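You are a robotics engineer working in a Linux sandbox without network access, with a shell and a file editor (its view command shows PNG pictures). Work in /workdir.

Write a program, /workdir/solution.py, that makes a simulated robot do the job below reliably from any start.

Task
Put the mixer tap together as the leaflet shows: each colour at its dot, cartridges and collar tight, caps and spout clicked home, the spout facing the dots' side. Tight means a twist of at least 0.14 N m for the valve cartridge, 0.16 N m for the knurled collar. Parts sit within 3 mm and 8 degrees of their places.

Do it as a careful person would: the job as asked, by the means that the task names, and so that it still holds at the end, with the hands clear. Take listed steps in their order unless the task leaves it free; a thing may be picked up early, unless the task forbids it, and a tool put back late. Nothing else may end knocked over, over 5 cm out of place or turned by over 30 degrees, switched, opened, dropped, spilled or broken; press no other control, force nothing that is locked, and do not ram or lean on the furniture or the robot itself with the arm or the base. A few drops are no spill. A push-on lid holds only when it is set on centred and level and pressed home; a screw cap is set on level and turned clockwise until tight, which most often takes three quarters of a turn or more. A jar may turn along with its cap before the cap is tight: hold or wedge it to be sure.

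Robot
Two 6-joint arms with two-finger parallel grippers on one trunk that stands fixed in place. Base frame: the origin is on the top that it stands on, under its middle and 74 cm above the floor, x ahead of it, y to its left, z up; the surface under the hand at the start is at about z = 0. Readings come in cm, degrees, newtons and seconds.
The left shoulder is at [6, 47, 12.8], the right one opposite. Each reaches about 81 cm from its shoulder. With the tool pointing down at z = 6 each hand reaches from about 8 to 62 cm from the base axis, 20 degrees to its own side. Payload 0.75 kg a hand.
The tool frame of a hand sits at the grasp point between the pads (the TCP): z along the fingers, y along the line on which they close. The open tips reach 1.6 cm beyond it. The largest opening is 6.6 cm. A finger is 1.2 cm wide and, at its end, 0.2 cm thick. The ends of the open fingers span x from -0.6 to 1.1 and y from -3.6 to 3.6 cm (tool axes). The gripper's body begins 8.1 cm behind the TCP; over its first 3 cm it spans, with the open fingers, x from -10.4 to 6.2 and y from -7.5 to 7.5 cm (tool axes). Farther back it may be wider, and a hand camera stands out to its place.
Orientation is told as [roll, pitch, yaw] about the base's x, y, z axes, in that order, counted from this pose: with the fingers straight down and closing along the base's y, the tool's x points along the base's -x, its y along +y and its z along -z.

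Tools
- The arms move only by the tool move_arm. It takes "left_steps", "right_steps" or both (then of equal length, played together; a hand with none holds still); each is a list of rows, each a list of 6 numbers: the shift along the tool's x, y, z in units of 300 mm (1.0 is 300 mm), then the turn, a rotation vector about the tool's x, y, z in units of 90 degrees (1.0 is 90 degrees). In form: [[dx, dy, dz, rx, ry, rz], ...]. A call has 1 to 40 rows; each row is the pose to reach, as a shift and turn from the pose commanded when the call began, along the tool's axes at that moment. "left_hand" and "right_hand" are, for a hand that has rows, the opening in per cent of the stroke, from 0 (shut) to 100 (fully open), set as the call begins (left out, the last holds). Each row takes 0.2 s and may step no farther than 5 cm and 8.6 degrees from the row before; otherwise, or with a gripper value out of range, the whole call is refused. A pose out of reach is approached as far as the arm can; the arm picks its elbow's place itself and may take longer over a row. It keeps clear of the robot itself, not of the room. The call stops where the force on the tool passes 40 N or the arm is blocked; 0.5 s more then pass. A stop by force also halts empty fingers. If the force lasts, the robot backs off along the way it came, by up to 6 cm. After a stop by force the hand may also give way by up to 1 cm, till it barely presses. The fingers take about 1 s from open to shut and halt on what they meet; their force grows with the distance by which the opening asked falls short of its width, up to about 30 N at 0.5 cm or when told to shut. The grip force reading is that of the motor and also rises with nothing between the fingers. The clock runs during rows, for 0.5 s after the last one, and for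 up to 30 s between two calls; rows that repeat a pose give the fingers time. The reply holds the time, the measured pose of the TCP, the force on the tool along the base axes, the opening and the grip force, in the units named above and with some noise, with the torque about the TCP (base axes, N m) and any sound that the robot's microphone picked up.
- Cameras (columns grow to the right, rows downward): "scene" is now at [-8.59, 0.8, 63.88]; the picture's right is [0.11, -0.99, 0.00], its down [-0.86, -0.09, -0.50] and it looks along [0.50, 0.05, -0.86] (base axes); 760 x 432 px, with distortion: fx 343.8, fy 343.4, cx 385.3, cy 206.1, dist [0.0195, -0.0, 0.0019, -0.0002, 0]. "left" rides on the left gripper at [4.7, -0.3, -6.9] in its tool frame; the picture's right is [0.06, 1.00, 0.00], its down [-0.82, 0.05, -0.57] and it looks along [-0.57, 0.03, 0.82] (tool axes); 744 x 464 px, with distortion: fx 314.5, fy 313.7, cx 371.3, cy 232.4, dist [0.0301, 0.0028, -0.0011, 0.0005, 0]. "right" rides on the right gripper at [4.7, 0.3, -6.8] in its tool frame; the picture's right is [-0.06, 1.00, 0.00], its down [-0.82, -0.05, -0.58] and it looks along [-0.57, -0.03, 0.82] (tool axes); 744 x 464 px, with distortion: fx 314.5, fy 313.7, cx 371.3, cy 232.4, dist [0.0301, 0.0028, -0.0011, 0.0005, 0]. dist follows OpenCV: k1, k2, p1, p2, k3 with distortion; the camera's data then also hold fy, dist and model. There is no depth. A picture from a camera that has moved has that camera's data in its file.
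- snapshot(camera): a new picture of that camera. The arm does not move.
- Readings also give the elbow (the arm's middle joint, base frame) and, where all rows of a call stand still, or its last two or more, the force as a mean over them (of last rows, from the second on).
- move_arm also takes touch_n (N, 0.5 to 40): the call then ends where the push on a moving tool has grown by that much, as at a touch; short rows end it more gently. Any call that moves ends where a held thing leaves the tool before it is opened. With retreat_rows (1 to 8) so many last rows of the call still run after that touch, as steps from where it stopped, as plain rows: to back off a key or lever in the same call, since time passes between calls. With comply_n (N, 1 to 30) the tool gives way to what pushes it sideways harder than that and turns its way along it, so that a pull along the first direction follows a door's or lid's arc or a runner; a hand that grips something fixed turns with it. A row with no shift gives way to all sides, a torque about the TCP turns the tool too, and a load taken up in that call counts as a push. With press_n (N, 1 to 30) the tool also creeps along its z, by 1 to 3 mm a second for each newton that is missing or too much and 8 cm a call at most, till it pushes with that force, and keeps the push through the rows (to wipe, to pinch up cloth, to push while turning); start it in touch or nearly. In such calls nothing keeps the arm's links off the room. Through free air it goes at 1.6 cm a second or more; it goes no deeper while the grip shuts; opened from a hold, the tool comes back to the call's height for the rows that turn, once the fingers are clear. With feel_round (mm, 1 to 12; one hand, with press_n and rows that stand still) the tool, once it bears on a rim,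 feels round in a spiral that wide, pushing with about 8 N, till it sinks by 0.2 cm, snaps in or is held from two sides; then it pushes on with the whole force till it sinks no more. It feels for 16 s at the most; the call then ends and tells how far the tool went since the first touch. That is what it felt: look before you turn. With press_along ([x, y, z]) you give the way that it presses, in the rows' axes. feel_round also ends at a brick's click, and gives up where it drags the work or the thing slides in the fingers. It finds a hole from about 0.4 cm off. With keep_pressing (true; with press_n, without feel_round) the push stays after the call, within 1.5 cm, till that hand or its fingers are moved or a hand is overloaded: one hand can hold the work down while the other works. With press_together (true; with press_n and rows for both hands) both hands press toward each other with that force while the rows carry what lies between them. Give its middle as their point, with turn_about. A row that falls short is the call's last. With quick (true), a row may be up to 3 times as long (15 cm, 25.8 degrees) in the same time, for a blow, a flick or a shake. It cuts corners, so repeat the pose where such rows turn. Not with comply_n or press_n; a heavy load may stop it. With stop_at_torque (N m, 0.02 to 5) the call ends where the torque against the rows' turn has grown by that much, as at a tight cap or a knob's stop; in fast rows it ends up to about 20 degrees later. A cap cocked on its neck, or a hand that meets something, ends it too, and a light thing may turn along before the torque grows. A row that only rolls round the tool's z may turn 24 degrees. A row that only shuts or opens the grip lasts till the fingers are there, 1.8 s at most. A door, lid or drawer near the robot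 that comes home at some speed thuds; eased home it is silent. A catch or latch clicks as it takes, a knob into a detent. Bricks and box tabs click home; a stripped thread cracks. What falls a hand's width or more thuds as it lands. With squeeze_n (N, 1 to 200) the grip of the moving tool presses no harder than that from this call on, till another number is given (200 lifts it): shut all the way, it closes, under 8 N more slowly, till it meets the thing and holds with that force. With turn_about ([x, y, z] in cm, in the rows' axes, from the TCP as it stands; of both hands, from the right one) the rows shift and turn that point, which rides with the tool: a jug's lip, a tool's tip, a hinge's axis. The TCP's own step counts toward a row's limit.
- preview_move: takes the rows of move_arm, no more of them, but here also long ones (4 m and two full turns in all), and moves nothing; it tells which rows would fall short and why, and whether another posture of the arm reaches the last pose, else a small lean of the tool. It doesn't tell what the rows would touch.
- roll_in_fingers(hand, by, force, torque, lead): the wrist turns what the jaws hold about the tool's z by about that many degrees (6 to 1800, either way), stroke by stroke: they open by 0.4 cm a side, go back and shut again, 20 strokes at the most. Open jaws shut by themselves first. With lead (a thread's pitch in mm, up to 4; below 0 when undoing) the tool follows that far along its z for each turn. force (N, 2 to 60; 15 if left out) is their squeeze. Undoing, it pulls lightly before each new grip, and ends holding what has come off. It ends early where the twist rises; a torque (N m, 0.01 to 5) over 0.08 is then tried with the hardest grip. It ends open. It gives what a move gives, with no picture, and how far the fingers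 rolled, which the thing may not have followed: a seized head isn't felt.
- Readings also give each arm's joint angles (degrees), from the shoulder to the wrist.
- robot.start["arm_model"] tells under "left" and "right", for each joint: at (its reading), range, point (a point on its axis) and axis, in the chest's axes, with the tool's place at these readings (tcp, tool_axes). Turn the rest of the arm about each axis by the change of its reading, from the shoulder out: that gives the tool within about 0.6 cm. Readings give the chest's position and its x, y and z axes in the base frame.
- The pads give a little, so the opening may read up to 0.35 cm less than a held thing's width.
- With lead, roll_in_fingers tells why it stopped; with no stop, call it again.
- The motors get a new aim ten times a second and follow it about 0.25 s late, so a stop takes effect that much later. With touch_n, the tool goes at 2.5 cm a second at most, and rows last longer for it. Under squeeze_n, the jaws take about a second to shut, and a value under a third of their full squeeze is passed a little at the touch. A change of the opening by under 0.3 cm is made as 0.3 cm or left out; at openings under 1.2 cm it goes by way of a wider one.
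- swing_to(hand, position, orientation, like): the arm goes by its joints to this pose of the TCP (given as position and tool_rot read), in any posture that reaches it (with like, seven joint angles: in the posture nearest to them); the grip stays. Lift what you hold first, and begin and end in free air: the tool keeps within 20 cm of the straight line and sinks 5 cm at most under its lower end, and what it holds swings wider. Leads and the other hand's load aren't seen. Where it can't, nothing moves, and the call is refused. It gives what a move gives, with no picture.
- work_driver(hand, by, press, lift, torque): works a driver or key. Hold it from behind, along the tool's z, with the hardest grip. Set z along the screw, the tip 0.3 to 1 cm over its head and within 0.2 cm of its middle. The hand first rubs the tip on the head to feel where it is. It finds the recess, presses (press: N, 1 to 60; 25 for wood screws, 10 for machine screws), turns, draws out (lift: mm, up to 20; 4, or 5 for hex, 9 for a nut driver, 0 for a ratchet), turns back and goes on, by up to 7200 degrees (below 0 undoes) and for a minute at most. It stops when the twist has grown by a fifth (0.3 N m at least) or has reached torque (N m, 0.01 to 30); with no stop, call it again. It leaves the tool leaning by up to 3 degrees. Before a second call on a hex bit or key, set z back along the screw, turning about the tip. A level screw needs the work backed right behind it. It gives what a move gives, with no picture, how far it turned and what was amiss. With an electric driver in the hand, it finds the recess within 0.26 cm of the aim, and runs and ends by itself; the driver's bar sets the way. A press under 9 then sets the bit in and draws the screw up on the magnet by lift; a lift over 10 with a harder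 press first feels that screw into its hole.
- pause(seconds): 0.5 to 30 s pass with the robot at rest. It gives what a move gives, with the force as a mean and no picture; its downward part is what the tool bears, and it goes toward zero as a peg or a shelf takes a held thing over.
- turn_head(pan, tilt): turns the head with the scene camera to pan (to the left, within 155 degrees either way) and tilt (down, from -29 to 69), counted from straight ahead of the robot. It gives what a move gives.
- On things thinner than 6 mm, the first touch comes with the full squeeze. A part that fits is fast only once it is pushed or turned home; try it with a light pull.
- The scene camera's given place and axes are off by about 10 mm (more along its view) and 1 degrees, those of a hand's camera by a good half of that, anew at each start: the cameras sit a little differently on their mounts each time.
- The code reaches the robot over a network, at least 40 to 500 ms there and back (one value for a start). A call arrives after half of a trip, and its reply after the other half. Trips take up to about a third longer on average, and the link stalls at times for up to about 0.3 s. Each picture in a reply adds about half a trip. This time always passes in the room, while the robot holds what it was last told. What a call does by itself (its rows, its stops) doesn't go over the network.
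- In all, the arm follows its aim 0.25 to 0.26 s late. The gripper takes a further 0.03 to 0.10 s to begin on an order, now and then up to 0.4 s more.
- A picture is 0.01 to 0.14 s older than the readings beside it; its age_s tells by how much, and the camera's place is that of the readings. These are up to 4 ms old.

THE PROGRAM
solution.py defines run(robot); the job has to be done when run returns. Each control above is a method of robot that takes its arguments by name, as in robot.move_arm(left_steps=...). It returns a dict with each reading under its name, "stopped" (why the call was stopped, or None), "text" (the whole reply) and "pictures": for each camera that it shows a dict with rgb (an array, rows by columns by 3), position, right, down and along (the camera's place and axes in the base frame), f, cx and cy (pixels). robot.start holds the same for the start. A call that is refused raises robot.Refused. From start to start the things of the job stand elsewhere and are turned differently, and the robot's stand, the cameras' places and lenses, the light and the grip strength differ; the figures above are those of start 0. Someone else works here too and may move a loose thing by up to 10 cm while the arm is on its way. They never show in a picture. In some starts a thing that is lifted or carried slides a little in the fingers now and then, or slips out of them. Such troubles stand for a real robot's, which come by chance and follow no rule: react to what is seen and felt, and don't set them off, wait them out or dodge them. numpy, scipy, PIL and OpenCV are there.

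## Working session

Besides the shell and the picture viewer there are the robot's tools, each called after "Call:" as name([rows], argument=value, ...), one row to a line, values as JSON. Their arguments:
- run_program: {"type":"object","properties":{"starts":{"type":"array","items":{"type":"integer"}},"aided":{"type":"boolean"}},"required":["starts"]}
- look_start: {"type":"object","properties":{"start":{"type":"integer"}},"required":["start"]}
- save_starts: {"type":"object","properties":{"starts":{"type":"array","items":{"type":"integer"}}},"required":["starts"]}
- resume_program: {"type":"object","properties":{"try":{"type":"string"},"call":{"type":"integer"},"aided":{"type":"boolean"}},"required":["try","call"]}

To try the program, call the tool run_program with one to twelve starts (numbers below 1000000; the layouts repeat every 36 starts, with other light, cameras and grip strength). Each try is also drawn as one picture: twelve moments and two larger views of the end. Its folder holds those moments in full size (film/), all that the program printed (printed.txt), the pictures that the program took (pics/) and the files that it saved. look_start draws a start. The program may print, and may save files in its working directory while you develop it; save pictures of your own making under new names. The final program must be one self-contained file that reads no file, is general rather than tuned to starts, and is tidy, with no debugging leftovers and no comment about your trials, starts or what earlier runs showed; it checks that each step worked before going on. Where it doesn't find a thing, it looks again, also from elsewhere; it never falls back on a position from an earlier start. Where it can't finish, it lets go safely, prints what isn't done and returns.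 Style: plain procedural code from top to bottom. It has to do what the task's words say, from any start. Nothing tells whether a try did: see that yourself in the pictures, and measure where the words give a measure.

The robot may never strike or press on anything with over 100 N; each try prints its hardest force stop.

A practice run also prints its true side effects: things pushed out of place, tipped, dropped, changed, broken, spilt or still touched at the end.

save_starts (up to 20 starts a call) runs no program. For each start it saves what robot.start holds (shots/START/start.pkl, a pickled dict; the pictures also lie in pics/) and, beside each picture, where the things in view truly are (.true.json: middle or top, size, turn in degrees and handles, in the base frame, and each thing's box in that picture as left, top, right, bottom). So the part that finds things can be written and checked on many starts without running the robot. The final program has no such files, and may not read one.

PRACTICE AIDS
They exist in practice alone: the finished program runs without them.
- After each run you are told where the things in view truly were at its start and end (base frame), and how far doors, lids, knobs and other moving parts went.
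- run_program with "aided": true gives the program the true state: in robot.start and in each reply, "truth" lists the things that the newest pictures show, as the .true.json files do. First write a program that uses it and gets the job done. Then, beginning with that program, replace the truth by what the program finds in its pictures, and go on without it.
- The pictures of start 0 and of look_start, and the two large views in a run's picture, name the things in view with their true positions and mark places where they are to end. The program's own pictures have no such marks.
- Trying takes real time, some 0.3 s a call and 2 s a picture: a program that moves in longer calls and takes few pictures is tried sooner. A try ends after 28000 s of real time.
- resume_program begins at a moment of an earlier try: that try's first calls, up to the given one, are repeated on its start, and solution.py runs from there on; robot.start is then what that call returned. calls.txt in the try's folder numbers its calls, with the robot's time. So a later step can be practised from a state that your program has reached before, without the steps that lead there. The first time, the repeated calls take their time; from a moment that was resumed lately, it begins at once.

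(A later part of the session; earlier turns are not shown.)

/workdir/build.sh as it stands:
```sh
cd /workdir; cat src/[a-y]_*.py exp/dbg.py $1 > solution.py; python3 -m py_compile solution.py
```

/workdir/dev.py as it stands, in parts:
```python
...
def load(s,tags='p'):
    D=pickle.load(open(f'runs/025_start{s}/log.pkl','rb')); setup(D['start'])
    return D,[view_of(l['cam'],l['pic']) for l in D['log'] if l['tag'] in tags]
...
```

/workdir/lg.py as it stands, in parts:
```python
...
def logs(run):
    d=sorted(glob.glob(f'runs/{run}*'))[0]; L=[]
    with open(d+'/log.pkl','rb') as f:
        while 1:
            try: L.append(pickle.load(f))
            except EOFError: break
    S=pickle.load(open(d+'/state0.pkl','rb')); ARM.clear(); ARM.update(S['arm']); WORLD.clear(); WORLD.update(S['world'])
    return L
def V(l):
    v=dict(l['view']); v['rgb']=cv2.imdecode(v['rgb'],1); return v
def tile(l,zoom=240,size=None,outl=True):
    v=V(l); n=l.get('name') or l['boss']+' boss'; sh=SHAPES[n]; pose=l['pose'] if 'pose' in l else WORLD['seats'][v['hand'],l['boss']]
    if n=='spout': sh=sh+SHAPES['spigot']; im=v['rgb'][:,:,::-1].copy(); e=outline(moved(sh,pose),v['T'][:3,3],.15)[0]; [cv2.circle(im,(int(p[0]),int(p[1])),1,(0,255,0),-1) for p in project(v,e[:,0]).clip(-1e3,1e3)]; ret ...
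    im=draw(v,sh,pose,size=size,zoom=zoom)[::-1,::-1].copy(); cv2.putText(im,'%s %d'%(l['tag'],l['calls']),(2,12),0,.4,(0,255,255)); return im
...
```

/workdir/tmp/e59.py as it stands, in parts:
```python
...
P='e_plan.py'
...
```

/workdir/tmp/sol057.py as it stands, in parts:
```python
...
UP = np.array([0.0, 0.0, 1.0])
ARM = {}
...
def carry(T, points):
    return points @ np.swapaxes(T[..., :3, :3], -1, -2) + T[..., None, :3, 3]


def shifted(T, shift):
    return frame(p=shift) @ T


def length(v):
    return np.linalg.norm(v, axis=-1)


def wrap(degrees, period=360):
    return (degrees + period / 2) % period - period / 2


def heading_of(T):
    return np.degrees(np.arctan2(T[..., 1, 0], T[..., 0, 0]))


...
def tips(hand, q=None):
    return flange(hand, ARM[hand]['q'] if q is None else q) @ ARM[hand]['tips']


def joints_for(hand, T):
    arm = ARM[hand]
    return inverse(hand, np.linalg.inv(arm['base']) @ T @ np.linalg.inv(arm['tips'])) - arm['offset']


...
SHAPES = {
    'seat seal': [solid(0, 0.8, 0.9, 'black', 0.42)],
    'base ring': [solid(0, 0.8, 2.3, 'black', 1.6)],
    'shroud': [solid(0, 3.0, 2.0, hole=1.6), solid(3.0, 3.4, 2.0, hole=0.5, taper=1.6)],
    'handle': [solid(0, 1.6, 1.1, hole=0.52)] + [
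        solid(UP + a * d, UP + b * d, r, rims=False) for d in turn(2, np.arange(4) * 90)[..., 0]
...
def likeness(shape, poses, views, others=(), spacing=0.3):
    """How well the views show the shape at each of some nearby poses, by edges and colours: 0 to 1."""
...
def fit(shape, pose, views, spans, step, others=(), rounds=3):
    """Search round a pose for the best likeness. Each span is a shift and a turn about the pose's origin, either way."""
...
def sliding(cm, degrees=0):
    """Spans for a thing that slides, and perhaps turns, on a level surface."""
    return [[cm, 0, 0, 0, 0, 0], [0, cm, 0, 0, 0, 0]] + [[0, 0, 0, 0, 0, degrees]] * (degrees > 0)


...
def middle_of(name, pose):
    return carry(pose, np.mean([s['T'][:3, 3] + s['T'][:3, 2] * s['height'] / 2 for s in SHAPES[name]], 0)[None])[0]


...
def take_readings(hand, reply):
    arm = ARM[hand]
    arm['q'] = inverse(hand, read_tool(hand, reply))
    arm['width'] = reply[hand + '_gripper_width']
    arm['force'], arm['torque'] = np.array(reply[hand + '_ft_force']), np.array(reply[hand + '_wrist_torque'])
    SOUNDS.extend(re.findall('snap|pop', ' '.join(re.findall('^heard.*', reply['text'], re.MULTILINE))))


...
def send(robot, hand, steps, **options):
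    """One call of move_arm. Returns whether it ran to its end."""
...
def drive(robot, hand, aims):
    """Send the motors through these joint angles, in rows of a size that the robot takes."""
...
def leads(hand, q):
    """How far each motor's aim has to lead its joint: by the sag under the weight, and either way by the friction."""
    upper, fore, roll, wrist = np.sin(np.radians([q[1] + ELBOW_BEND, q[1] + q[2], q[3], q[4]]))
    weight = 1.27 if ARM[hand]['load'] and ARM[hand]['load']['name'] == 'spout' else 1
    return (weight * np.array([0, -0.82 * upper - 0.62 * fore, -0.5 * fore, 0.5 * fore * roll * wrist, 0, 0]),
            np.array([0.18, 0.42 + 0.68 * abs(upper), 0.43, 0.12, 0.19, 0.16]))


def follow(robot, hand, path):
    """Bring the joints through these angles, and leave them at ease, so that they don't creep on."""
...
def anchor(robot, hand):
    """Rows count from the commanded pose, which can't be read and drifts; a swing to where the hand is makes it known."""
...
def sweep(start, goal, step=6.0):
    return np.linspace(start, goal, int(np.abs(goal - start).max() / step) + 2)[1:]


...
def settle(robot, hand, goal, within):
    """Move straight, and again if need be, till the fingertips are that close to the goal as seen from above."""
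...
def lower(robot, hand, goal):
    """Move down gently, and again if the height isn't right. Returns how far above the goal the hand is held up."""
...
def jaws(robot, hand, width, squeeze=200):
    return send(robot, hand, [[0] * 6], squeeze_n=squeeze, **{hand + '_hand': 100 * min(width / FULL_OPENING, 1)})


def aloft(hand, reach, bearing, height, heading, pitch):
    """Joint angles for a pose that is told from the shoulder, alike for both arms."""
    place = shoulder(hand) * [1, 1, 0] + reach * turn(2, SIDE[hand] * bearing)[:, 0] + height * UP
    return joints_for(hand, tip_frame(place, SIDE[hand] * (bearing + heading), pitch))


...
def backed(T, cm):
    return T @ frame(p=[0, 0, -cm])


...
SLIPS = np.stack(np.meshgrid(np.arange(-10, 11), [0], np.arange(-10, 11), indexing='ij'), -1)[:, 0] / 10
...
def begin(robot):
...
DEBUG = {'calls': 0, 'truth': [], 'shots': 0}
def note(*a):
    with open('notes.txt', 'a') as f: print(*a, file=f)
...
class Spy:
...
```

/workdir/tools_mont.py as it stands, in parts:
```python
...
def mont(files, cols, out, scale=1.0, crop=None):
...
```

```bash
cd /workdir; cat tmp/v2.py | head -30; cat > exp/creep.py <<'E'
def run(robot):
    DEBUG['aided']=False; robot=Spy(robot); begin(robot); rng=np.random.default_rng(1); out=[]
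    for k in range(36):
        hand='right'; mode=k%3
        reach=rng.uniform(56,59); b=rng.uniform(25,45)
        q=aloft(hand,reach,b,17,0,0); goal=tips(hand,q)
        goal=shifted(goal,-4*UP)
        far=aloft(hand,35,rng.uniform(10,50),20,rng.uniform(-30,30),0)
        anchor(robot,hand); follow(robot,hand,sweep(ARM[hand]['q'],far))
        jaws(robot,hand,3.2); anchor(robot,hand); follow(robot,hand,sweep(ARM[hand]['q'],joints_for(hand,backed(goal,5))))
        settle(robot,hand,backed(goal,2.2),.25); settle(robot,hand,backed(goal,.7),.1)
        qa=ARM[hand]['q']
        if mode==1: anchor(robot,hand)
        qb=ARM[hand]['q']
        lower(robot,hand,goal); Q=[ARM[hand]['q']]
        if mode==2: take_readings(hand,robot.pause(seconds=2.5))
        Q.append(ARM[hand]['q'])
        jaws(robot,hand,0,5); Q.append(ARM[hand]['q'])
        take_readings(hand,robot.pause(seconds=2.5)); Q.append(ARM[hand]['q'])
        send(robot,hand,[[0]*6]*3); Q.append(ARM[hand]['q'])
        Z=[(tips(hand,x)-goal)[2,3] for x in Q]
        note(mode,Q[0][1:3].round(),'z',np.array(Z),'elbow',np.diff([x[2] for x in Q]),'sh',np.diff([x[1] for x in Q]),DEBUG['shorts'],'anch %.2f'%(qb-qa)[2])
E
sh build.sh exp/creep.py
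```

```text
import pickle,sys,glob,numpy as np
np.set_printoptions(precision=2,suppress=True,linewidth=200)
for d in sorted(glob.glob('runs/'+sys.argv[1]+'*')):
    M=pickle.load(open(d+'/moves.pkl','rb'))
    for hand in ('left','right'):
        m=[x for x in M if x[0]==hand]
        E=np.array([x[4]-x[2] for x in m]); c=np.array([x[7] for x in m])
        n=max(len(m)//6,1)
        print(d[5:],hand,len(m))
        if len(sys.argv)>2:
            for k in range(0,len(m),n): print('   ',c[k],np.median(E[k:k+n],0),np.percentile(np.abs(E[k:k+n]),90,0))
        else: print('   q2 err by sixth',np.array([np.median(E[k:k+n,1]) for k in range(0,len(m),n)]), 'q3',np.array([np.median(E[k:k+n,2]) for k in range(0,len(m),n)]))
```

Call:
run_program(starts=[128], aided=true)

```text
start 128: the program ran to its end; ended at 922 s after 454 calls; force stops 0; side effects: none; picture: runs/058_start128/film.png
truly, at the start (base frame, cm): seat seal middle [23.0, 10.0, 0.4], turned -101.0 degrees; base ring middle [33.4, 47.7, 0.4], turned -11.0 degrees; valve shroud middle [47.0, 15.2, 1.7], turned -31.0 degrees; cross handle middle [37.5, 27.4, 0.8], turned 87.0 degrees; seat seal middle [49.3, -8.9, 0.4], turned 173.0 degrees; base ring middle [23.7, -12.6, 0.4], turned -56.0 degrees; valve shroud middle [37.2, -23.8, 1.7], turned 151.0 degrees; cross handle middle [17.8, -4.0, 0.8], turned -162.0 degrees; flow strainer middle [13.3, 22.7, 0.4], turned 85.0 degrees; spout bush middle [49.6, -16.0, 0.7], turned -153.0 degrees; spout seal middle [47.6, 8.7, 0.4], turned 28.0 degrees; valve cartridge middle [48.8, 33.4, 1.4], turned -115.0 degrees; index cap middle [9.2, -18.9, 0.6], turned 125.0 degrees; valve cartridge middle [54.4, 40.4, 1.4], turned 146.0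 degrees; index cap middle [21.2, 21.2, 0.6], turned 7.0 degrees; knurled collar middle [33.2, 35.7, 0.9], turned -110.0 degrees
truly, at the end (base frame, cm): seat seal middle [23.0, 10.0, 0.4], turned -101.0 degrees; base ring middle [33.4, 47.7, 0.4], turned -11.0 degrees; valve shroud middle [47.0, 15.2, 1.7], turned -31.0 degrees; cross handle middle [37.5, 27.4, 0.8], turned 87.0 degrees; seat seal middle [49.3, -8.9, 0.4], turned 173.0 degrees; base ring middle [23.7, -12.6, 0.4], turned -56.0 degrees; valve shroud middle [37.2, -23.8, 1.7], turned 151.0 degrees; cross handle middle [17.8, -4.0, 0.8], turned -162.0 degrees; flow strainer middle [13.3, 22.7, 0.4], turned 85.0 degrees; spout bush middle [49.6, -16.0, 0.7], turned -153.0 degrees; spout seal middle [47.6, 8.7, 0.4], turned 28.0 degrees; valve cartridge middle [48.8, 33.4, 1.4], turned -115.0 degrees; index cap middle [9.2, -18.9, 0.6], turned 125.0 degrees; valve cartridge middle [54.4, 40.4, 1.4], turned 146.0 degrees; index cap middle [21.2, 21.2, 0.6], turned 7.0 degrees; knurled collar middle [33.2, 35.7, 0.9], turned -110.0 degrees
```

```bash
cd /workdir; sort -s -k1,1 runs/058_start128/notes.txt | sed 's/np.float64//g' | cut -c1-170
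```

```text
0 [45. 37.] z [ 0.04  0.04 -0.01 -0.02 -0.02] elbow [0.   0.14 0.3  0.05] sh [ 0.   -0.02 -0.15 -0.03] [(0.04)] anch 0.00
0 [45. 37.] z [0.07 0.07 0.35 0.34 0.34] elbow [ 0.   -0.47  0.09  0.  ] sh [ 0.   -0.04 -0.04  0.  ] [(0.17), (0.07)] anch 0.00
0 [46. 37.] z [-0.04 -0.04  0.03 -0.    0.01] elbow [ 0.   -0.06  0.14 -0.03] sh [ 0.   -0.04 -0.04  0.01] [(-0.04)] anch 0.00
0 [45. 38.] z [0.   0.   0.28 0.26 0.25] elbow [ 0.   -0.52  0.19  0.08] sh [ 0.   -0.01 -0.08 -0.03] [(0.0)] anch 0.00
0 [45. 38.] z [0.11 0.11 0.24 0.28 0.29] elbow [ 0.   -0.27 -0.34  0.24] sh [ 0.    0.01  0.14 -0.14] [(0.11)] anch 0.00
0 [45. 37.] z [-0.06 -0.06 -0.08 -0.08 -0.08] elbow [ 0.   -0.1   0.14  0.07] sh [ 0.    0.08 -0.08 -0.04] [(-0.06)] anch 0.00
0 [46. 37.] z [0.1  0.1  0.12 0.15 0.15] elbow [ 0.   -0.24 -0.09  0.35] sh [ 0.    0.11  0.02 -0.19] [(0.1)] anch 0.00
0 [46. 36.] z [0.09 0.09 0.24 0.23 0.23] elbow [ 0.   -0.33  0.11 -0.  ] sh [ 0.    0.02 -0.05  0.  ] [(0.09)] anch 0.00
0 [45. 37.] z [-0.03 -0.03  0.26  0.24  0.23] elbow [ 0.   -0.32  0.17  0.03] sh [ 0.   -0.13 -0.07 -0.01] [(-0.03)] anch 0.00
0 [46. 37.] z [-0.09 -0.09 -0.07 -0.04 -0.06] elbow [ 0.    0.11 -0.2   0.09] sh [ 0.   -0.08  0.08 -0.03] [(-0.09)] anch 0.00
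0 [46. 37.] z [ 0.02  0.02 -0.1  -0.05 -0.02] elbow [ 0.    0.41 -0.2  -0.14] sh [ 0.   -0.1   0.06  0.05] [(0.02)] anch 0.00
0 [46. 36.] z [-0.07 -0.07  0.38  0.36  0.36] elbow [ 0.   -0.87  0.13  0.05] sh [ 0.    0.   -0.05 -0.03] [(-0.07)] anch 0.00
1 [46. 37.] z [-0.08 -0.08  0.1   0.1   0.1 ] elbow [ 0.   -0.27 -0.05  0.  ] sh [ 0.   -0.04  0.02  0.  ] [(-0.08)] anch 0.08
1 [45. 38.] z [-0.01 -0.01  0.19  0.23  0.24] elbow [ 0.   -0.27  0.02 -0.07] sh [ 0.   -0.07 -0.05  0.03] [(0.12), (0.15), (-0.01)] anch 0.00
1 [45. 38.] z [0.11 0.11 0.44 0.47 0.47] elbow [ 0.   -0.78 -0.26 -0.06] sh [0.   0.08 0.11 0.03] [(0.11)] anch -0.07
1 [46. 37.] z [0.04 0.04 0.08 0.13 0.21] elbow [ 0.   -0.1  -0.05  0.02] sh [ 0.    0.01 -0.03 -0.1 ] [(-0.2), (0.17), (0.04)] anch 0.55
1 [45. 37.] z [-0.07 -0.07  0.38  0.37  0.37] elbow [ 0.   -0.91  0.03 -0.05] sh [ 0.    0.02 -0.01  0.03] [(-0.49), (-0.07)] anch -0.07
1 [45. 38.] z [0.1  0.1  0.36 0.37 0.38] elbow [ 0.   -0.59 -0.14  0.25] sh [ 0.    0.04  0.06 -0.14] [(0.1)] anch 0.10
1 [46. 37.] z [-0.06 -0.06  0.26  0.24  0.23] elbow [ 0.   -0.68  0.18  0.03] sh [ 0.    0.03 -0.07 -0.01] [(-0.12), (-0.06)] anch -0.24
1 [45. 37.] z [-0.1  -0.1   0.24  0.27  0.28] elbow [ 0.   -0.6  -0.23 -0.03] sh [ 0.   -0.03  0.09  0.01] [(-0.1)] anch -0.35
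1 [46. 37.] z [0.01 0.01 0.21 0.23 0.23] elbow [ 0.   -0.39 -0.17 -0.07] sh [ 0.   -0.01  0.07  0.04] [(0.01)] anch -0.07
1 [45. 38.] z [-0.29 -0.29  0.09  0.17  0.19] elbow [ 0.   -1.08  0.16 -0.06] sh [ 0.    0.19 -0.17  0.01] [(-0.28), (0.23), (-0.31), (-0.29)] anch 0.37
1 [45. 37.] z [-0.1  -0.1   0.05  0.11  0.13] elbow [ 0.   -0.37  0.01 -0.06] sh [ 0.    0.04 -0.07  0.01] [(-0.26), (-0.1)] anch -0.21
1 [45. 37.] z [-0.11 -0.11  0.17  0.15  0.15] elbow [ 0.   -0.55  0.17 -0.28] sh [ 0.   -0.   -0.07  0.15] [(-0.11)] anch 0.00
2 [45. 38.] z [0.07 0.11 0.33 0.35 0.36] elbow [-0.18 -0.51 -0.23 -0.03] sh [0.06 0.05 0.11 0.01] [(0.07)] anch 0.00
2 [46. 37.] z [0.03 0.03 0.32 0.37 0.36] elbow [ 0.04 -0.77 -0.3   0.28] sh [-0.02  0.12  0.11 -0.14] [(0.03)] anch 0.00
2 [46. 37.] z [-0.07 -0.03 -0.17 -0.1  -0.07] elbow [0.02 0.33 0.05 0.08] sh [-0.06 -0.02 -0.11 -0.07] [(-0.49), (-0.07)] anch 0.00
2 [46. 37.] z [-0.04 -0.04  0.21  0.21  0.21] elbow [ 0.11 -0.67  0.02  0.  ] sh [-0.06  0.1  -0.01  0.  ] [(-0.15), (-0.04)] anch 0.00
2 [46. 37.] z [-0.1  -0.05 -0.11 -0.05 -0.04] elbow [ 0.13  0.17 -0.11 -0.02] sh [-0.12 -0.03 -0.    0.  ] [(-0.1)] anch 0.00
2 [46. 37.] z [0.07 0.08 0.15 0.18 0.2 ] elbow [-0.03  0.24 -0.14 -0.06] sh [ 0.01 -0.2   0.05  0.01] [(0.07)] anch 0.00
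2 [46. 37.] z [-0.11 -0.03 -0.11 -0.07 -0.06] elbow [-0.31  0.41  0.05 -0.03] sh [ 0.08 -0.14 -0.07  0.01] [(-0.11)] anch 0.00
2 [45. 36.] z [0.3  0.33 0.03 0.02 0.02] elbow [-0.17  0.65  0.14  0.07] sh [ 0.06 -0.04 -0.06 -0.04] [(0.13), (0.25), (0.3)] anch 0.00
2 [46. 37.] z [0.   0.19 0.3  0.31 0.31] elbow [-0.36 -0.2  -0.1   0.  ] sh [-0.   -0.    0.04  0.  ] [(0.0)] anch 0.00
2 [46. 36.] z [0.1  0.15 0.17 0.19 0.19] elbow [-0.2  -0.06  0.27  0.  ] sh [ 0.06  0.01 -0.17  0.  ] [(0.13), (0.1)] anch 0.00
2 [45. 37.] z [-0.08 -0.06  0.11  0.19  0.21] elbow [ 0.07 -0.23 -0.18 -0.06] sh [-0.06 -0.05  0.02  0.01] [(-0.08)] anch 0.00
2 [45. 37.] z [-0.05  0.01  0.28  0.29  0.29] elbow [-0.02 -0.65  0.01  0.07] sh [-0.05  0.07 -0.02 -0.04] [(0.15), (-0.3), (-0.26), (-0.05)] anch 0.00
```

```bash
cd /workdir; cat > exp/creep.py <<'E'
EXTRA=[1]
def follow(robot, hand, path):
    at, way, aims = ARM[hand]['q'].copy(), np.zeros(6), []
    for q in path:
        moves = np.abs(q - at) > 0.09
        way, at = np.where(moves, np.sign(q - at), way), np.where(moves, q, at)
        sag, friction = leads(hand, at)
        aims.append(at + sag + way * friction)
    DEBUG['way']=way
    return drive(robot, hand, aims + [aims[-1]] * 2 + [at + sag]*EXTRA[0])
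def run(robot):
    DEBUG['aided']=False; robot=Spy(robot); begin(robot); rng=np.random.default_rng(1); out=[]
    for k in range(27):
        hand='right'; mode=k%3; EXTRA[0]=6 if mode==2 else 1
        reach=rng.uniform(55,57); b=rng.uniform(25,45)
        q=aloft(hand,reach,b,12,0,0); goal=tips(hand,q)
        goal=shifted(goal,-4*UP)
        far=aloft(hand,35,rng.uniform(10,50),20,rng.uniform(-30,30),0)
        anchor(robot,hand); follow(robot,hand,sweep(ARM[hand]['q'],far))
        jaws(robot,hand,3.2); anchor(robot,hand); follow(robot,hand,sweep(ARM[hand]['q'],joints_for(hand,backed(goal,5))))
        settle(robot,hand,backed(goal,2.2),.25); settle(robot,hand,backed(goal,.7),.1)
        lower(robot,hand,goal); Q=[ARM[hand]['q']]
        for n in ((1,5) if mode==1 else ()):
            send(robot,hand,[[0]*6]*n); Q.append(ARM[hand]['q'])
        jaws(robot,hand,0,5); Q.append(ARM[hand]['q'])
        jaws(robot,hand,3.2); Q.append(ARM[hand]['q'])
        jaws(robot,hand,0,5); Q.append(ARM[hand]['q'])
        Z=[(tips(hand,x)-goal)[2,3] for x in Q]
        note(mode,Q[0][1:3].round(),'z',np.array(Z),'elbow',np.diff([x[2] for x in Q]),np.array(DEBUG['shorts']),DEBUG['way'][1:3])
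E
sh build.sh exp/creep.py
```

```text
(no output)
```

Call:
run_program(starts=[128], aided=true)

```text
start 128: the program ran to its end; ended at 730 s after 352 calls; force stops 0; side effects: none; picture: runs/059_start128/film.png
truly, at the start (base frame, cm): seat seal middle [23.0, 10.0, 0.4], turned -101.0 degrees; base ring middle [33.4, 47.7, 0.4], turned -11.0 degrees; valve shroud middle [47.0, 15.2, 1.7], turned -31.0 degrees; cross handle middle [37.5, 27.4, 0.8], turned 87.0 degrees; seat seal middle [49.3, -8.9, 0.4], turned 173.0 degrees; base ring middle [23.7, -12.6, 0.4], turned -56.0 degrees; valve shroud middle [37.2, -23.8, 1.7], turned 151.0 degrees; cross handle middle [17.8, -4.0, 0.8], turned -162.0 degrees; flow strainer middle [13.3, 22.7, 0.4], turned 85.0 degrees; spout bush middle [49.6, -16.0, 0.7], turned -153.0 degrees; spout seal middle [47.6, 8.7, 0.4], turned 28.0 degrees; valve cartridge middle [48.8, 33.4, 1.4], turned -115.0 degrees; index cap middle [9.2, -18.9, 0.6], turned 125.0 degrees; valve cartridge middle [54.4, 40.4, 1.4], turned 146.0 degrees; index cap middle [21.2, 21.2, 0.6], turned 7.0 degrees; knurled collar middle [33.2, 35.7, 0.9], turned -110.0 degrees
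truly, at the end (base frame, cm): seat seal middle [23.0, 10.0, 0.4], turned -101.0 degrees; base ring middle [33.4, 47.7, 0.4], turned -11.0 degrees; valve shroud middle [47.0, 15.2, 1.7], turned -31.0 degrees; cross handle middle [37.5, 27.4, 0.8], turned 87.0 degrees; seat seal middle [49.3, -8.9, 0.4], turned 173.0 degrees; base ring middle [23.7, -12.6, 0.4], turned -56.0 degrees; valve shroud middle [37.2, -23.8, 1.7], turned 151.0 degrees; cross handle middle [17.8, -4.0, 0.8], turned -162.0 degrees; flow strainer middle [13.3, 22.7, 0.4], turned 85.0 degrees; spout bush middle [49.6, -16.0, 0.7], turned -153.0 degrees; spout seal middle [47.6, 8.7, 0.4], turned 28.0 degrees; valve cartridge middle [48.8, 33.4, 1.4], turned -115.0 degrees; index cap middle [9.2, -18.9, 0.6], turned 125.0 degrees; valve cartridge middle [54.4, 40.4, 1.4], turned 146.0 degrees; index cap middle [21.2, 21.2, 0.6], turned 7.0 degrees; knurled collar middle [33.2, 35.7, 0.9], turned -110.0 degrees
```

```bash
cd /workdir; sort -s -k1,1 runs/059_start128/notes.txt | cut -c1-170
```

```text
0 [48. 39.] z [0.1  0.21 0.23 0.22] elbow [-0.3   0.05  0.18] [0.1] [-1.  1.]
0 [47. 41.] z [0.02 0.14 0.15 0.07] elbow [-0.29 -0.04  0.15] [0.02] [0. 1.]
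0 [51. 34.] z [ 0.07  0.1   0.01 -0.16] elbow [0.21 0.18 0.37] [0.12 0.07] [0. 1.]
0 [45. 45.] z [-0.06 -0.03 -0.02 -0.03] elbow [-0.09 -0.01  0.12] [-0.06] [0. 1.]
0 [46. 43.] z [-0.04 -0.14 -0.04  0.  ] elbow [ 0.34 -0.28 -0.08] [-0.04] [0. 1.]
0 [47. 42.] z [ 0.   -0.29 -0.27 -0.22] elbow [ 0.52  0.14 -0.07] [0.] [0. 1.]
0 [51. 35.] z [0.02 0.29 0.3  0.3 ] elbow [-0.45 -0.08  0.  ] [0.02] [-1.  1.]
0 [51. 35.] z [0.06 0.13 0.14 0.16] elbow [-0.17 -0.06 -0.13] [0.17 0.06] [0. 1.]
0 [46. 44.] z [0.15 0.18 0.19 0.2 ] elbow [-0.06 -0.02 -0.02] [0.17 0.14 0.15] [0. 1.]
1 [47. 41.] z [0.15 0.17 0.19 0.2  0.22 0.22] elbow [-0.04 -0.2   0.28 -0.18  0.  ] [-0.21  0.34  0.15] [0. 1.]
1 [46. 43.] z [0.06 0.01 0.01 0.15 0.16 0.18] elbow [ 0.28  0.05 -0.2  -0.02 -0.02] [-0.16  0.06] [ 0. -1.]
1 [46. 43.] z [0.09 0.11 0.14 0.12 0.13 0.12] elbow [-0.09  0.08  0.04 -0.02 -0.02] [0.22 0.18 0.09] [0. 1.]
1 [50. 36.] z [ 0.09  0.11  0.15 -0.51 -0.31 -0.36] elbow [-0.05  0.36  1.11 -0.24  0.07] [-0.21  0.15  0.09] [-1.  1.]
1 [46. 43.] z [0.13 0.14 0.16 0.23 0.23 0.1 ] elbow [-0.06 -0.13 -0.08 -0.01  0.15] [-0.35  0.14  0.13] [0. 1.]
1 [51. 34.] z [-0.02 -0.01  0.03 -0.03 -0.01  0.23] elbow [-0.03 -0.19  0.29 -0.11 -0.15] [ 0.48  0.22 -0.02] [0. 1.]
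1 [50. 36.] z [ 0.08  0.09  0.09 -0.23  0.06  0.2 ] elbow [-0.03  0.    0.68 -0.25 -0.55] [0.08] [-1.  1.]
1 [47. 41.] z [-0.1  -0.08 -0.06 -0.09 -0.07 -0.1 ] elbow [-0.13 -0.04  0.14 -0.12  0.18] [-0.1] [0. 1.]
1 [50. 37.] z [0.08 0.3  0.32 0.16 0.08 0.08] elbow [-0.31 -0.17  0.3   0.14  0.05] [0.08] [-1.  1.]
2 [49. 38.] z [-0.04  0.05  0.06  0.29] elbow [-0.23 -0.16 -0.23] [-0.04] [0. 1.]
2 [50. 35.] z [-0.05  0.   -0.35 -0.14] elbow [-0.08  0.29 -0.06] [ 0.32 -0.05] [0. 1.]
2 [49. 37.] z [-0.08 -0.05 -0.25  0.13] elbow [ 0.08  0.39 -0.88] [-0.08] [0. 1.]
2 [51. 34.] z [0.11 0.14 0.15 0.18] elbow [-0.16 -0.08 -0.02] [0.31 0.31 0.11] [0. 1.]
2 [51. 35.] z [-0.01  0.09  0.09  0.09] elbow [-0.19  0.01 -0.07] [-0.01] [0. 1.]
2 [51. 35.] z [-0.29 -0.16 -0.13  0.27] elbow [-0.32 -0.2  -0.58] [-0.22 -0.26 -0.33 -0.29] [ 0. -1.]
2 [50. 36.] z [-0.24 -0.24 -0.24 -0.28] elbow [0.11 0.   0.35] [ 0.18  0.15 -0.24 -0.24] [-1.  1.]
2 [48. 40.] z [-0.08 -0.31 -0.28 -0.24] elbow [ 0.37 -0.12 -0.01] [-0.37 -0.08] [ 0. -1.]
2 [51. 34.] z [ 0.02 -0.07 -0.05 -0.03] elbow [ 0.36 -0.11  0.16] [0.29 0.02] [0. 1.]
```

```bash
cd /workdir; cat > exp/creep.py <<'E'
def run(robot):
    DEBUG['aided']=False; robot=Spy(robot); begin(robot); rng=np.random.default_rng(1); hand='right'
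    for k in range(8):
        reach=rng.uniform(56.5,57); b=rng.uniform(25,45)
        q=aloft(hand,reach,b,12,0,0); goal=tips(hand,q)
        goal=shifted(goal,-4*UP)
        jaws(robot,hand,3.2); anchor(robot,hand); follow(robot,hand,sweep(ARM[hand]['q'],joints_for(hand,backed(goal,5))))
        for mode in range(5):
            settle(robot,hand,backed(goal,1.5),.25); lower(robot,hand,goal); Q=[ARM[hand]['q']]; t0=None
            for w in (0,50,0,50):
                opt={'right_hand':w,'squeeze_n':5 if w==0 else 200}
                if mode==0: send(robot,hand,[[0]*6],**opt)
                if mode==1: send(robot,hand,[[0]*6]*10,**opt)
                if mode==2: send(robot,hand,[[0,0,0,0,0,.002*(i%2)] for i in range(1,11)],**opt)
                if mode==3: send(robot,hand,[[0]*6],right_hand=w,squeeze_n=200)
                if mode==4: send(robot,hand,[[0,0,0,0,0,.002*(i%2)] for i in range(1,11)])
                Q.append(ARM[hand]['q'])
            Z=[(tips(hand,x)-goal)[2,3] for x in Q]
            note(mode,Q[0][1:3].round(),'dz',np.diff(Z),ARM[hand]['width'])
E
sh build.sh exp/creep.py; python3 - <<'E'
import pickle,numpy as np
R=pickle.load(open('/workdir/tmp/creep.pkl','rb'))
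for a,b in ((24,40),(40,45),(45,50),(50,55),(55,60),(60,70),(70,90),(90,170)):
    D=np.array([r[4][2] for r in R if a<=r[8][2]<b and r[0]!='handle']); print(a,b,len(D),'%.2f %.2f %.2f'%(D.mean(),D.std(),np.abs(D).max()))
E
```

```text
24 40 3 0.08 0.21 0.36
40 45 12 0.12 0.15 0.44
45 50 20 0.04 0.06 0.19
50 55 31 0.02 0.13 0.37
55 60 19 0.03 0.06 0.19
60 70 36 0.02 0.05 0.16
70 90 80 0.01 0.04 0.15
90 170 306 0.02 0.03 0.16
```

Call:
run_program(starts=[128], aided=true)

```text
start 128: the program ran to its end; ended at 678 s after 318 calls; force stops 0; side effects: none; picture: runs/060_start128/film.png
truly, at the start (base frame, cm): seat seal middle [23.0, 10.0, 0.4], turned -101.0 degrees; base ring middle [33.4, 47.7, 0.4], turned -11.0 degrees; valve shroud middle [47.0, 15.2, 1.7], turned -31.0 degrees; cross handle middle [37.5, 27.4, 0.8], turned 87.0 degrees; seat seal middle [49.3, -8.9, 0.4], turned 173.0 degrees; base ring middle [23.7, -12.6, 0.4], turned -56.0 degrees; valve shroud middle [37.2, -23.8, 1.7], turned 151.0 degrees; cross handle middle [17.8, -4.0, 0.8], turned -162.0 degrees; flow strainer middle [13.3, 22.7, 0.4], turned 85.0 degrees; spout bush middle [49.6, -16.0, 0.7], turned -153.0 degrees; spout seal middle [47.6, 8.7, 0.4], turned 28.0 degrees; valve cartridge middle [48.8, 33.4, 1.4], turned -115.0 degrees; index cap middle [9.2, -18.9, 0.6], turned 125.0 degrees; valve cartridge middle [54.4, 40.4, 1.4], turned 146.0 degrees; index cap middle [21.2, 21.2, 0.6], turned 7.0 degrees; knurled collar middle [33.2, 35.7, 0.9], turned -110.0 degrees
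truly, at the end (base frame, cm): seat seal middle [23.0, 10.0, 0.4], turned -101.0 degrees; base ring middle [33.4, 47.7, 0.4], turned -11.0 degrees; valve shroud middle [47.0, 15.2, 1.7], turned -31.0 degrees; cross handle middle [37.5, 27.4, 0.8], turned 87.0 degrees; seat seal middle [49.3, -8.9, 0.4], turned 173.0 degrees; base ring middle [23.7, -12.6, 0.4], turned -56.0 degrees; valve shroud middle [37.2, -23.8, 1.7], turned 151.0 degrees; cross handle middle [17.8, -4.0, 0.8], turned -162.0 degrees; flow strainer middle [13.3, 22.7, 0.4], turned 85.0 degrees; spout bush middle [49.6, -16.0, 0.7], turned -153.0 degrees; spout seal middle [47.6, 8.7, 0.4], turned 28.0 degrees; valve cartridge middle [48.8, 33.4, 1.4], turned -115.0 degrees; index cap middle [9.2, -18.9, 0.6], turned 125.0 degrees; valve cartridge middle [54.4, 40.4, 1.4], turned 146.0 degrees; index cap middle [21.2, 21.2, 0.6], turned 7.0 degrees; knurled collar middle [33.2, 35.7, 0.9], turned -110.0 degrees
```

```bash
cd /workdir; sort -s -k1,1 runs/060_start128/notes.txt | cut -c1-170
```

```text
0 [51. 34.] dz [ 0.29 -0.14  0.15 -0.09] 3.31
0 [50. 35.] dz [-0.01  0.02  0.   -0.01] 3.31
0 [50. 36.] dz [ 0.1   0.2  -0.13  0.13] 3.31
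0 [51. 33.] dz [-0.1  -0.03 -0.07 -0.  ] 3.31
0 [51. 35.] dz [-0.11  0.02 -0.05  0.02] 3.31
0 [51. 34.] dz [ 0.01  0.01  0.   -0.01] 3.31
0 [51. 35.] dz [ 0.22  0.01  0.02 -0.35] 3.31
0 [51. 35.] dz [ 0.11  0.02 -0.31  0.03] 3.31
1 [51. 35.] dz [-0.    0.05 -0.36  0.07] 3.31
1 [50. 36.] dz [ 0.05  0.09 -0.12  0.23] 3.31
1 [51. 35.] dz [-0.17 -0.    0.22 -0.25] 3.31
1 [51. 34.] dz [0.01 0.03 0.04 0.02] 3.31
1 [51. 34.] dz [0.09 0.04 0.07 0.03] 3.31
1 [51. 34.] dz [-0.23 -0.15  0.19 -0.15] 3.31
1 [51. 35.] dz [ 0.74 -0.16  0.15 -0.15] 3.31
1 [51. 35.] dz [ 0.24 -0.27  0.06  0.28] 3.31
2 [50. 35.] dz [ 0.47  0.04  0.1  -0.01] 3.31
2 [51. 34.] dz [ 0.08  0.07 -0.31  0.31] 3.31
2 [50. 35.] dz [ 0.18 -0.01 -0.02 -0.33] 3.31
2 [51. 35.] dz [-0.14  0.13  0.56 -0.4 ] 3.31
2 [50. 35.] dz [ 0.17  0.22 -0.45  0.39] 3.31
2 [51. 34.] dz [ 0.13 -0.65  0.28 -0.23] 3.31
2 [51. 35.] dz [ 0.76 -0.38 -0.16  0.5 ] 3.31
2 [50. 35.] dz [ 0.08  0.35 -0.12 -0.34] 3.31
3 [51. 34.] dz [ 0.13  0.27 -0.13 -0.  ] 3.31
3 [50. 36.] dz [ 0.01  0.   -0.01  0.05] 3.31
3 [51. 35.] dz [ 0.07 -0.39  0.02  0.03] 3.31
3 [51. 35.] dz [ 0.09 -0.02  0.02  0.02] 3.31
3 [51. 34.] dz [ 0.02 -0.01  0.02  0.54] 3.31
3 [51. 34.] dz [-0.38  0.02 -0.    0.02] 3.31
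3 [51. 35.] dz [-0.2   0.05  0.01  0.01] 3.31
3 [51. 34.] dz [-0.    0.14 -0.06  0.02] 3.31
4 [51. 35.] dz [ 0.22  0.16 -0.07  0.01] 3.31
4 [51. 34.] dz [ 0.17  0.02  0.   -0.18] 3.31
4 [51. 34.] dz [0.06 0.02 0.03 0.01] 3.31
4 [50. 35.] dz [ 0.02  0.18 -0.32  0.08] 3.31
4 [50. 35.] dz [ 0.05  0.03  0.02 -0.08] 3.31
4 [51. 34.] dz [-0.1   0.02  0.01 -0.13] 3.31
4 [51. 35.] dz [-0.11 -0.05  0.06  0.07] 3.31
4 [51. 35.] dz [0.07 0.03 0.05 0.02] 3.31
```

```bash
cd /workdir; cat > t47.py <<'E'
from lg import *
from multiprocessing import Pool
def job(d):
    L=logs(d[5:]); rows=[]
    for i,l in enumerate(L):
        if l['tag']=='held' and L[i-1]['tag']=='locate':
            v=V(l); T=l['tips']; held=np.linalg.inv(T)@l['pose']; n=l['name']
            sq=np.diag([1,(v['width']+.1)/2.5 if n=='spout seal' else 1,1,1])
            sc=likeness(SHAPES[n],T@shifted(sq@held,SLIPS.reshape(-1,3)),[v],(),.15)
            S=SLIPS.reshape(-1,3); b=S[sc.argmax()]
            sight=carry(held,middle_of(n,np.eye(4))[None])[0]+ARM[v['hand']]['tips'][:3,3]-ARM[v['hand']]['mount'][:3,3]; sight/=length(sight)
            off=length(np.cross(S,sight)); near=(off<.2)&(length(S)<.6)
            rows.append((n,d[-3:],l['calls'],off[sc.argmax()],sc.max(),sc[near].max()/sc.max(),v['width'],np.degrees(np.arccos(-T[2,2])),tile(l,160,110)))
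    return rows
if __name__=='__main__':
    R=sum(Pool(2).map(job,sorted(glob.glob('runs/05[267]*'))),[])
    for n in sorted({r[0] for r in R}):
        X=np.array([r[3:6] for r in R if r[0]==n]); print('%-15s'%n,len(X),'off',np.percentile(X[:,0],[50,90,97,100]),'max',np.percentile(X[:,1],[0,50]),'ratio',np.percentile(X[:,2],[0,3,10]))
    R.sort(key=lambda r:r[5])
    for r in R[:18]: print(r[:3],np.array(r[3:8]))
    mont([r[-1] for r in R[:18]],9,'tmp/m.png',1)
E
time python3 t47.py
```

```text
base ring       71 off [0.05 0.12 0.19 0.4 ] max [0.25 0.55] ratio [0.48 0.97 1.  ]
blue cap        47 off [0.05 0.13 0.14 0.17] max [0.36 0.58] ratio [0.99 1.   1.  ]
blue cartridge  68 off [0.07 0.12 0.16 0.25] max [0.35 0.59] ratio [0.69 0.95 0.99]
bush            43 off [0.05 0.09 0.14 0.22] max [0.42 0.61] ratio [0.9 1.  1. ]
collar          26 off [0.04 0.07 0.1  0.1 ] max [0.48 0.58] ratio [1. 1. 1.]
handle          69 off [0.06 0.14 0.19 0.57] max [0.09 0.45] ratio [0.25 0.89 0.94]
red cap         53 off [0.05 0.09 0.13 0.15] max [0.36 0.59] ratio [0.96 1.   1.  ]
red cartridge   72 off [0.05 0.12 0.17 0.21] max [0.39 0.6 ] ratio [0.96 0.98 1.  ]
seat seal       70 off [0.05 0.12 0.15 0.36] max [0.36 0.58] ratio [0.55 0.95 0.98]
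shroud          69 off [0.05 0.13 0.16 0.21] max [0.38 0.52] ratio [0.91 0.98 1.  ]
spout           67 off [0.12 0.47 0.55 0.71] max [0.25 0.48] ratio [0.74 0.83 0.92]
spout seal      31 off [0.05 0.11 0.13 0.14] max [0.42 0.56] ratio [0.99 1.   1.  ]
strainer        34 off [0.04 0.1  0.14 0.5 ] max [0.31 0.56] ratio [0.72 0.99 1.  ]
('handle', '115', 758) [ 0.57  0.09  0.25  1.01 34.96]
('base ring', '115', 559) [ 0.4   0.57  0.48  4.39 39.54]
('seat seal', '129', 154) [ 0.34  0.55  0.55  1.62 10.15]
('blue cartridge', '127', 398) [ 0.25  0.44  0.69  2.6  10.2 ]
('strainer', '114', 899) [0.5  0.33 0.72 2.39 0.17]
('spout', '130', 1188) [ 0.3   0.25  0.74  1.72 22.83]
('handle', 'rt4', 772) [ 0.25  0.34  0.74  5.62 44.97]
('spout', '126', 1207) [ 0.12  0.29  0.76  1.75 18.23]
('seat seal', '118', 97) [0.36 0.41 0.77 1.69 0.27]
('spout', '114', 1145) [ 0.13  0.44  0.83  1.72 18.19]
('spout', '133', 1282) [0.41 0.41 0.83 1.71 0.13]
('spout', 't22', 1228) [0.71 0.49 0.86 1.66 0.35]
('spout', 't21', 1145) [0.47 0.53 0.88 1.71 0.3 ]
('base ring', '113', 631) [0.24 0.33 0.89 4.4  0.08]
('handle', '124', 694) [ 0.16  0.36  0.89  2.09 10.52]
('bush', '122', 1033) [ 0.22  0.42  0.9   2.36 45.07]
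('handle', '116', 698) [ 0.14  0.55  0.9   5.6  25.  ]
('spout', '118', 1222) [ 0.5   0.44  0.91  1.76 17.91]
real	1m9.549s
user	2m0.253s
sys	0m7.349s
```

View /workdir/tmp/m.png

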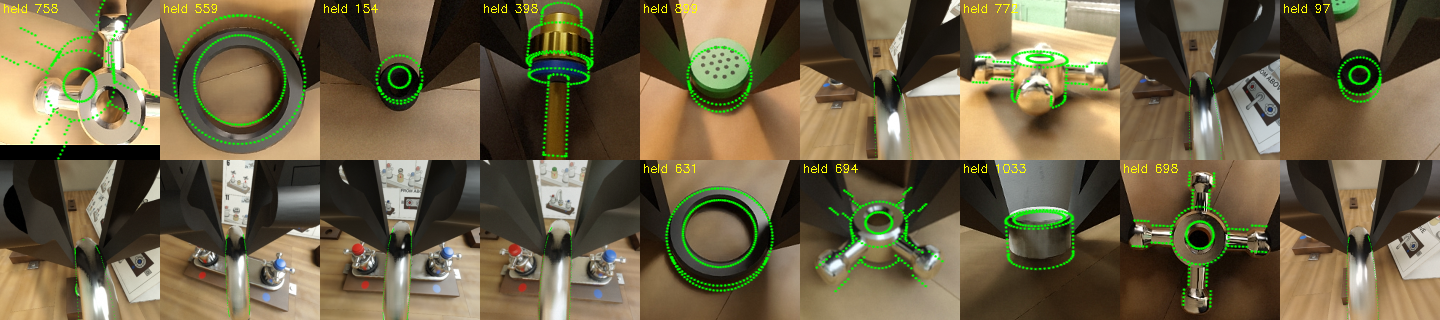

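```bash
cd /workdir; python3 - <<'E'
from lg import *
L=logs('057_start136'); ims=[]
C=[l for l in L if l.get('name')=='blue cap']
for a,b in zip(C[::2],C[1::2]):
    va,vb=V(a),V(b)
    p,s=fit(SHAPES['blue cap'],b['pose'],[va,vb],np.diag([.8,.8,.8,0,0,0])[:3],.12); print((p-b['pose'])[:3,3],s,va['q'].round())
    ims+=[tile(a,160,75),tile(b,160,75)]
L=logs('057_start135'); H=[l for l in L if l.get('name')=='handle'][-11:]
ims+=[tile(l,160,130) for l in H[-10:]]
mont(ims,9,'tmp/m.png',1)
E
```

```text
[-0.83 -0.25 -0.34] 0.6381059332468453 [  68.    9.  128.   51.   63. -128.]
[-0.91 -0.02 -0.36] 0.6390930984055773 [  68.   16.  116.   43.   74. -132.]
[-0.8  -0.5  -0.27] 0.4958787273735661 [  64.    5.  139.   66.   57. -132.]
[-0.93 -0.16 -0.27] 0.5048716711986203 [  68.   16.  121.   50.   72. -134.]
```

View /workdir/tmp/m.png

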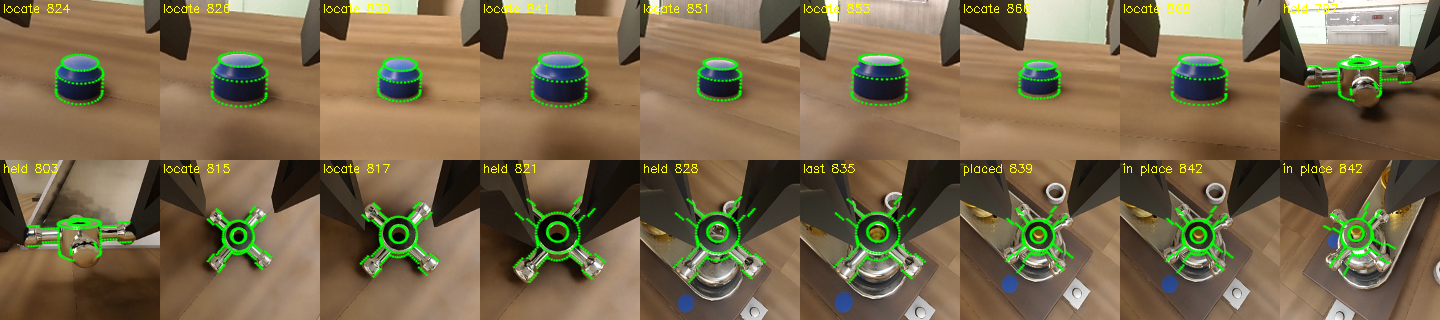

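```bash
cd /workdir; cat > t48.py <<'E'
from lg import *
from multiprocessing import Pool
def job(d):
    L=logs(d[5:]); rows=[]; H=[]
    for a,b in zip(L,L[1:]):
        if a['tag']==b['tag']=='locate' and a['name']==b['name']!='spout' and b['calls']-a['calls']<7:
            va,vb=V(a),V(b); n=b['name']; P=b['pose']; s=middle_of(n,P)-vb['T'][:3,3]; s/=length(s)
            u=np.cross(s,UP); u/=length(u); w=np.cross(s,u)
            s0=likeness(SHAPES[n],P[None],[va,vb],(),.15)[0]
            p,sc=fit(SHAPES[n],P,[va,vb],np.c_[[1.2*s,.12*u,.12*w],np.zeros((3,3))],.12)
            rows.append((n,d[-3:],b['calls'],np.degrees(np.arcsin(-s[2])),(p-P)[:3,3]@s,(p-P)[2,3],s0,sc,P[0,3],P[1,3],vb['hand']))
        if a['tag']==b['tag']=='in place' and a['name']=='handle':
            p,sc=fit(SHAPES['handle'],a['pose'],[V(a),V(b)],sliding(.3,45)+[[0,0,.3,0,0,0]],.15,a['others'])
            H.append((d[-3:],wrap(heading_of(p)-heading_of(a['pose']),90),sc))
    return rows,H
if __name__=='__main__':
    O=Pool(2).map(job,sorted(glob.glob('runs/05[67]*'))); R=sum([o[0] for o in O],[]); H=sum([o[1] for o in O],[])
    pickle.dump(R,open('tmp/depth.pkl','wb'))
    for n in sorted({r[0] for r in R}):
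        X=np.array([r[3:8] for r in R if r[0]==n and r[3]>40 and r[7]>.3]); print('%-15s'%n,len(X),'along',np.percentile(X[:,1],[5,25,50,75,95]),'score',np.median(X[:,3:],0))
    for r in sorted(R,key=lambda r:r[3]):
        if r[3]<38: print('%-12s'%r[0][:12],r[1],r[10][0],np.array(r[3:10]))
    print(np.array(sorted(h[1] for h in H)),min(h[2] for h in H))
E
time python3 t48.py
```

```text
base ring       55 along [0.04 0.15 0.2  0.27 0.64] score [0.63 0.71]
blue cap        38 along [-0.17 -0.04  0.04  0.14  0.31] score [0.72 0.73]
blue cartridge  44 along [0.15 0.37 0.48 0.61 0.71] score [0.62 0.68]
bush            34 along [-0.23 -0.12 -0.08 -0.02  0.11] score [0.79 0.8 ]
collar          18 along [0.06 0.15 0.21 0.43 0.65] score [0.6  0.65]
handle          53 along [0.22 0.36 0.48 0.61 0.95] score [0.48 0.53]
red cap         41 along [-0.1   0.    0.09  0.15  0.33] score [0.68 0.69]
red cartridge   41 along [0.28 0.34 0.37 0.47 0.73] score [0.56 0.64]
seat seal       60 along [-0.12 -0.    0.09  0.22  0.34] score [0.79 0.8 ]
shroud          52 along [0.09 0.19 0.25 0.62 0.8 ] score [0.52 0.57]
spout seal      25 along [-0.1  -0.03  0.02  0.11  0.38] score [0.78 0.79]
strainer        29 along [-0.07  0.02  0.09  0.16  0.81] score [0.74 0.74]
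base ring    120 l [11.71  0.37 -0.12  0.43  0.46 -2.84 30.82]
red cartridg 136 r [12.15  0.54 -0.21  0.58  0.69 42.26 16.4 ]
blue cartrid 127 l [14.76 -0.09  0.03  0.45  0.47 42.1   6.51]
red cartridg 118 r [15.01  0.48 -0.21  0.6   0.72 47.   11.85]
blue cartrid 131 l [15.68  0.44 -0.15  0.62  0.63 50.66 42.52]
red cartridg 126 r [15.89  0.15 -0.07  0.66  0.68 46.75  7.47]
red cartridg 133 l [15.92 -0.08  0.    0.66  0.67 33.86 26.  ]
red cartridg 131 l [16.48  0.1  -0.06  0.66  0.67 50.85 42.71]
blue cap     136 l [16.52  1.12 -0.32  0.36  0.5  -0.67 13.38]
blue cap     136 l [16.76  1.28 -0.35  0.33  0.52 -2.31 11.88]
blue cartrid 120 l [16.9   0.44 -0.15  0.61  0.67 48.92 38.04]
base ring    120 l [16.95  0.73 -0.15  0.39  0.47 -2.52 30.76]
blue cartrid 134 l [17.08  0.05 -0.01  0.51  0.51 15.2  24.46]
red cartridg 130 l [18.    0.24 -0.1   0.75  0.76 39.63 13.  ]
red cartridg 113 r [19.01  0.51 -0.26  0.57  0.7  16.86 20.92]
red cartridg 128 r [19.15  0.6  -0.29  0.49  0.73 16.65 18.6 ]
red cartridg 125 l [19.2   0.11 -0.05  0.66  0.68 45.49 32.48]
blue cartrid 113 l [19.25  0.08 -0.03  0.51  0.52 46.72 10.28]
red cartridg 119 r [19.76  0.23 -0.15  0.55  0.62 46.88  9.47]
handle       135 r [ 21.2    0.16  -0.08   0.51   0.52   3.26 -21.24]
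blue cap     136 l [21.36  0.85 -0.31  0.47  0.64  0.92 13.38]
blue cartrid 123 l [21.54  0.1  -0.08  0.52  0.55 50.68 21.73]
blue cap     136 l [21.6   1.05 -0.39  0.49  0.64  0.23 13.1 ]
red cartridg 122 r [22.12  0.46 -0.19  0.6   0.67 40.68 18.2 ]
red cartridg 134 l [22.3   0.13 -0.08  0.65  0.67 36.89 36.41]
blue cartrid 126 l [22.66  0.22 -0.13  0.59  0.63 48.91 41.49]
blue cartrid 118 l [23.48  0.13 -0.12  0.64  0.68 46.37 44.7 ]
bush         122 r [23.88  0.19 -0.08  0.66  0.69  7.44 -5.08]
red cartridg 121 l [24.44  0.37 -0.2   0.61  0.69 40.67 10.07]
red cartridg 114 l [24.77  0.07 -0.07  0.64  0.67 34.56 22.22]
blue cartrid 136 l [26.24  0.49 -0.26  0.65  0.71 36.82 34.19]
red cartridg 120 l [26.31  0.37 -0.19  0.61  0.66 41.72  6.23]
blue cartrid 130 l [27.84  0.3  -0.16  0.53  0.55 36.12 37.66]
handle       131 l [30.15  0.49 -0.27  0.34  0.37  4.65 15.91]
red cartridg 126 l [33.28  0.17 -0.17  0.53  0.56 57.6  27.53]
shroud       135 r [35.25  0.09 -0.07  0.5   0.51 14.03  3.64]
bush         131 l [36.78  0.17 -0.1   0.52  0.53 13.29 -2.37]
[-16.92  -1.8   -1.32  -1.2   -1.2   -1.2   -0.96  -0.96  -0.72  -0.72  -0.48  -0.48  -0.48  -0.48  -0.48  -0.48  -0.24  -0.24   0.     0.     0.     0.     0.     0.     0.     0.     0.     0.     0.     0.     0.
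   0.     0.12   0.36   0.48   0.48   0.48   0.48   0.72   1.2    1.2    1.2    1.2    1.92] 0.3306705288555847
real	1m46.191s
user	3m11.449s
sys	0m13.878s
```

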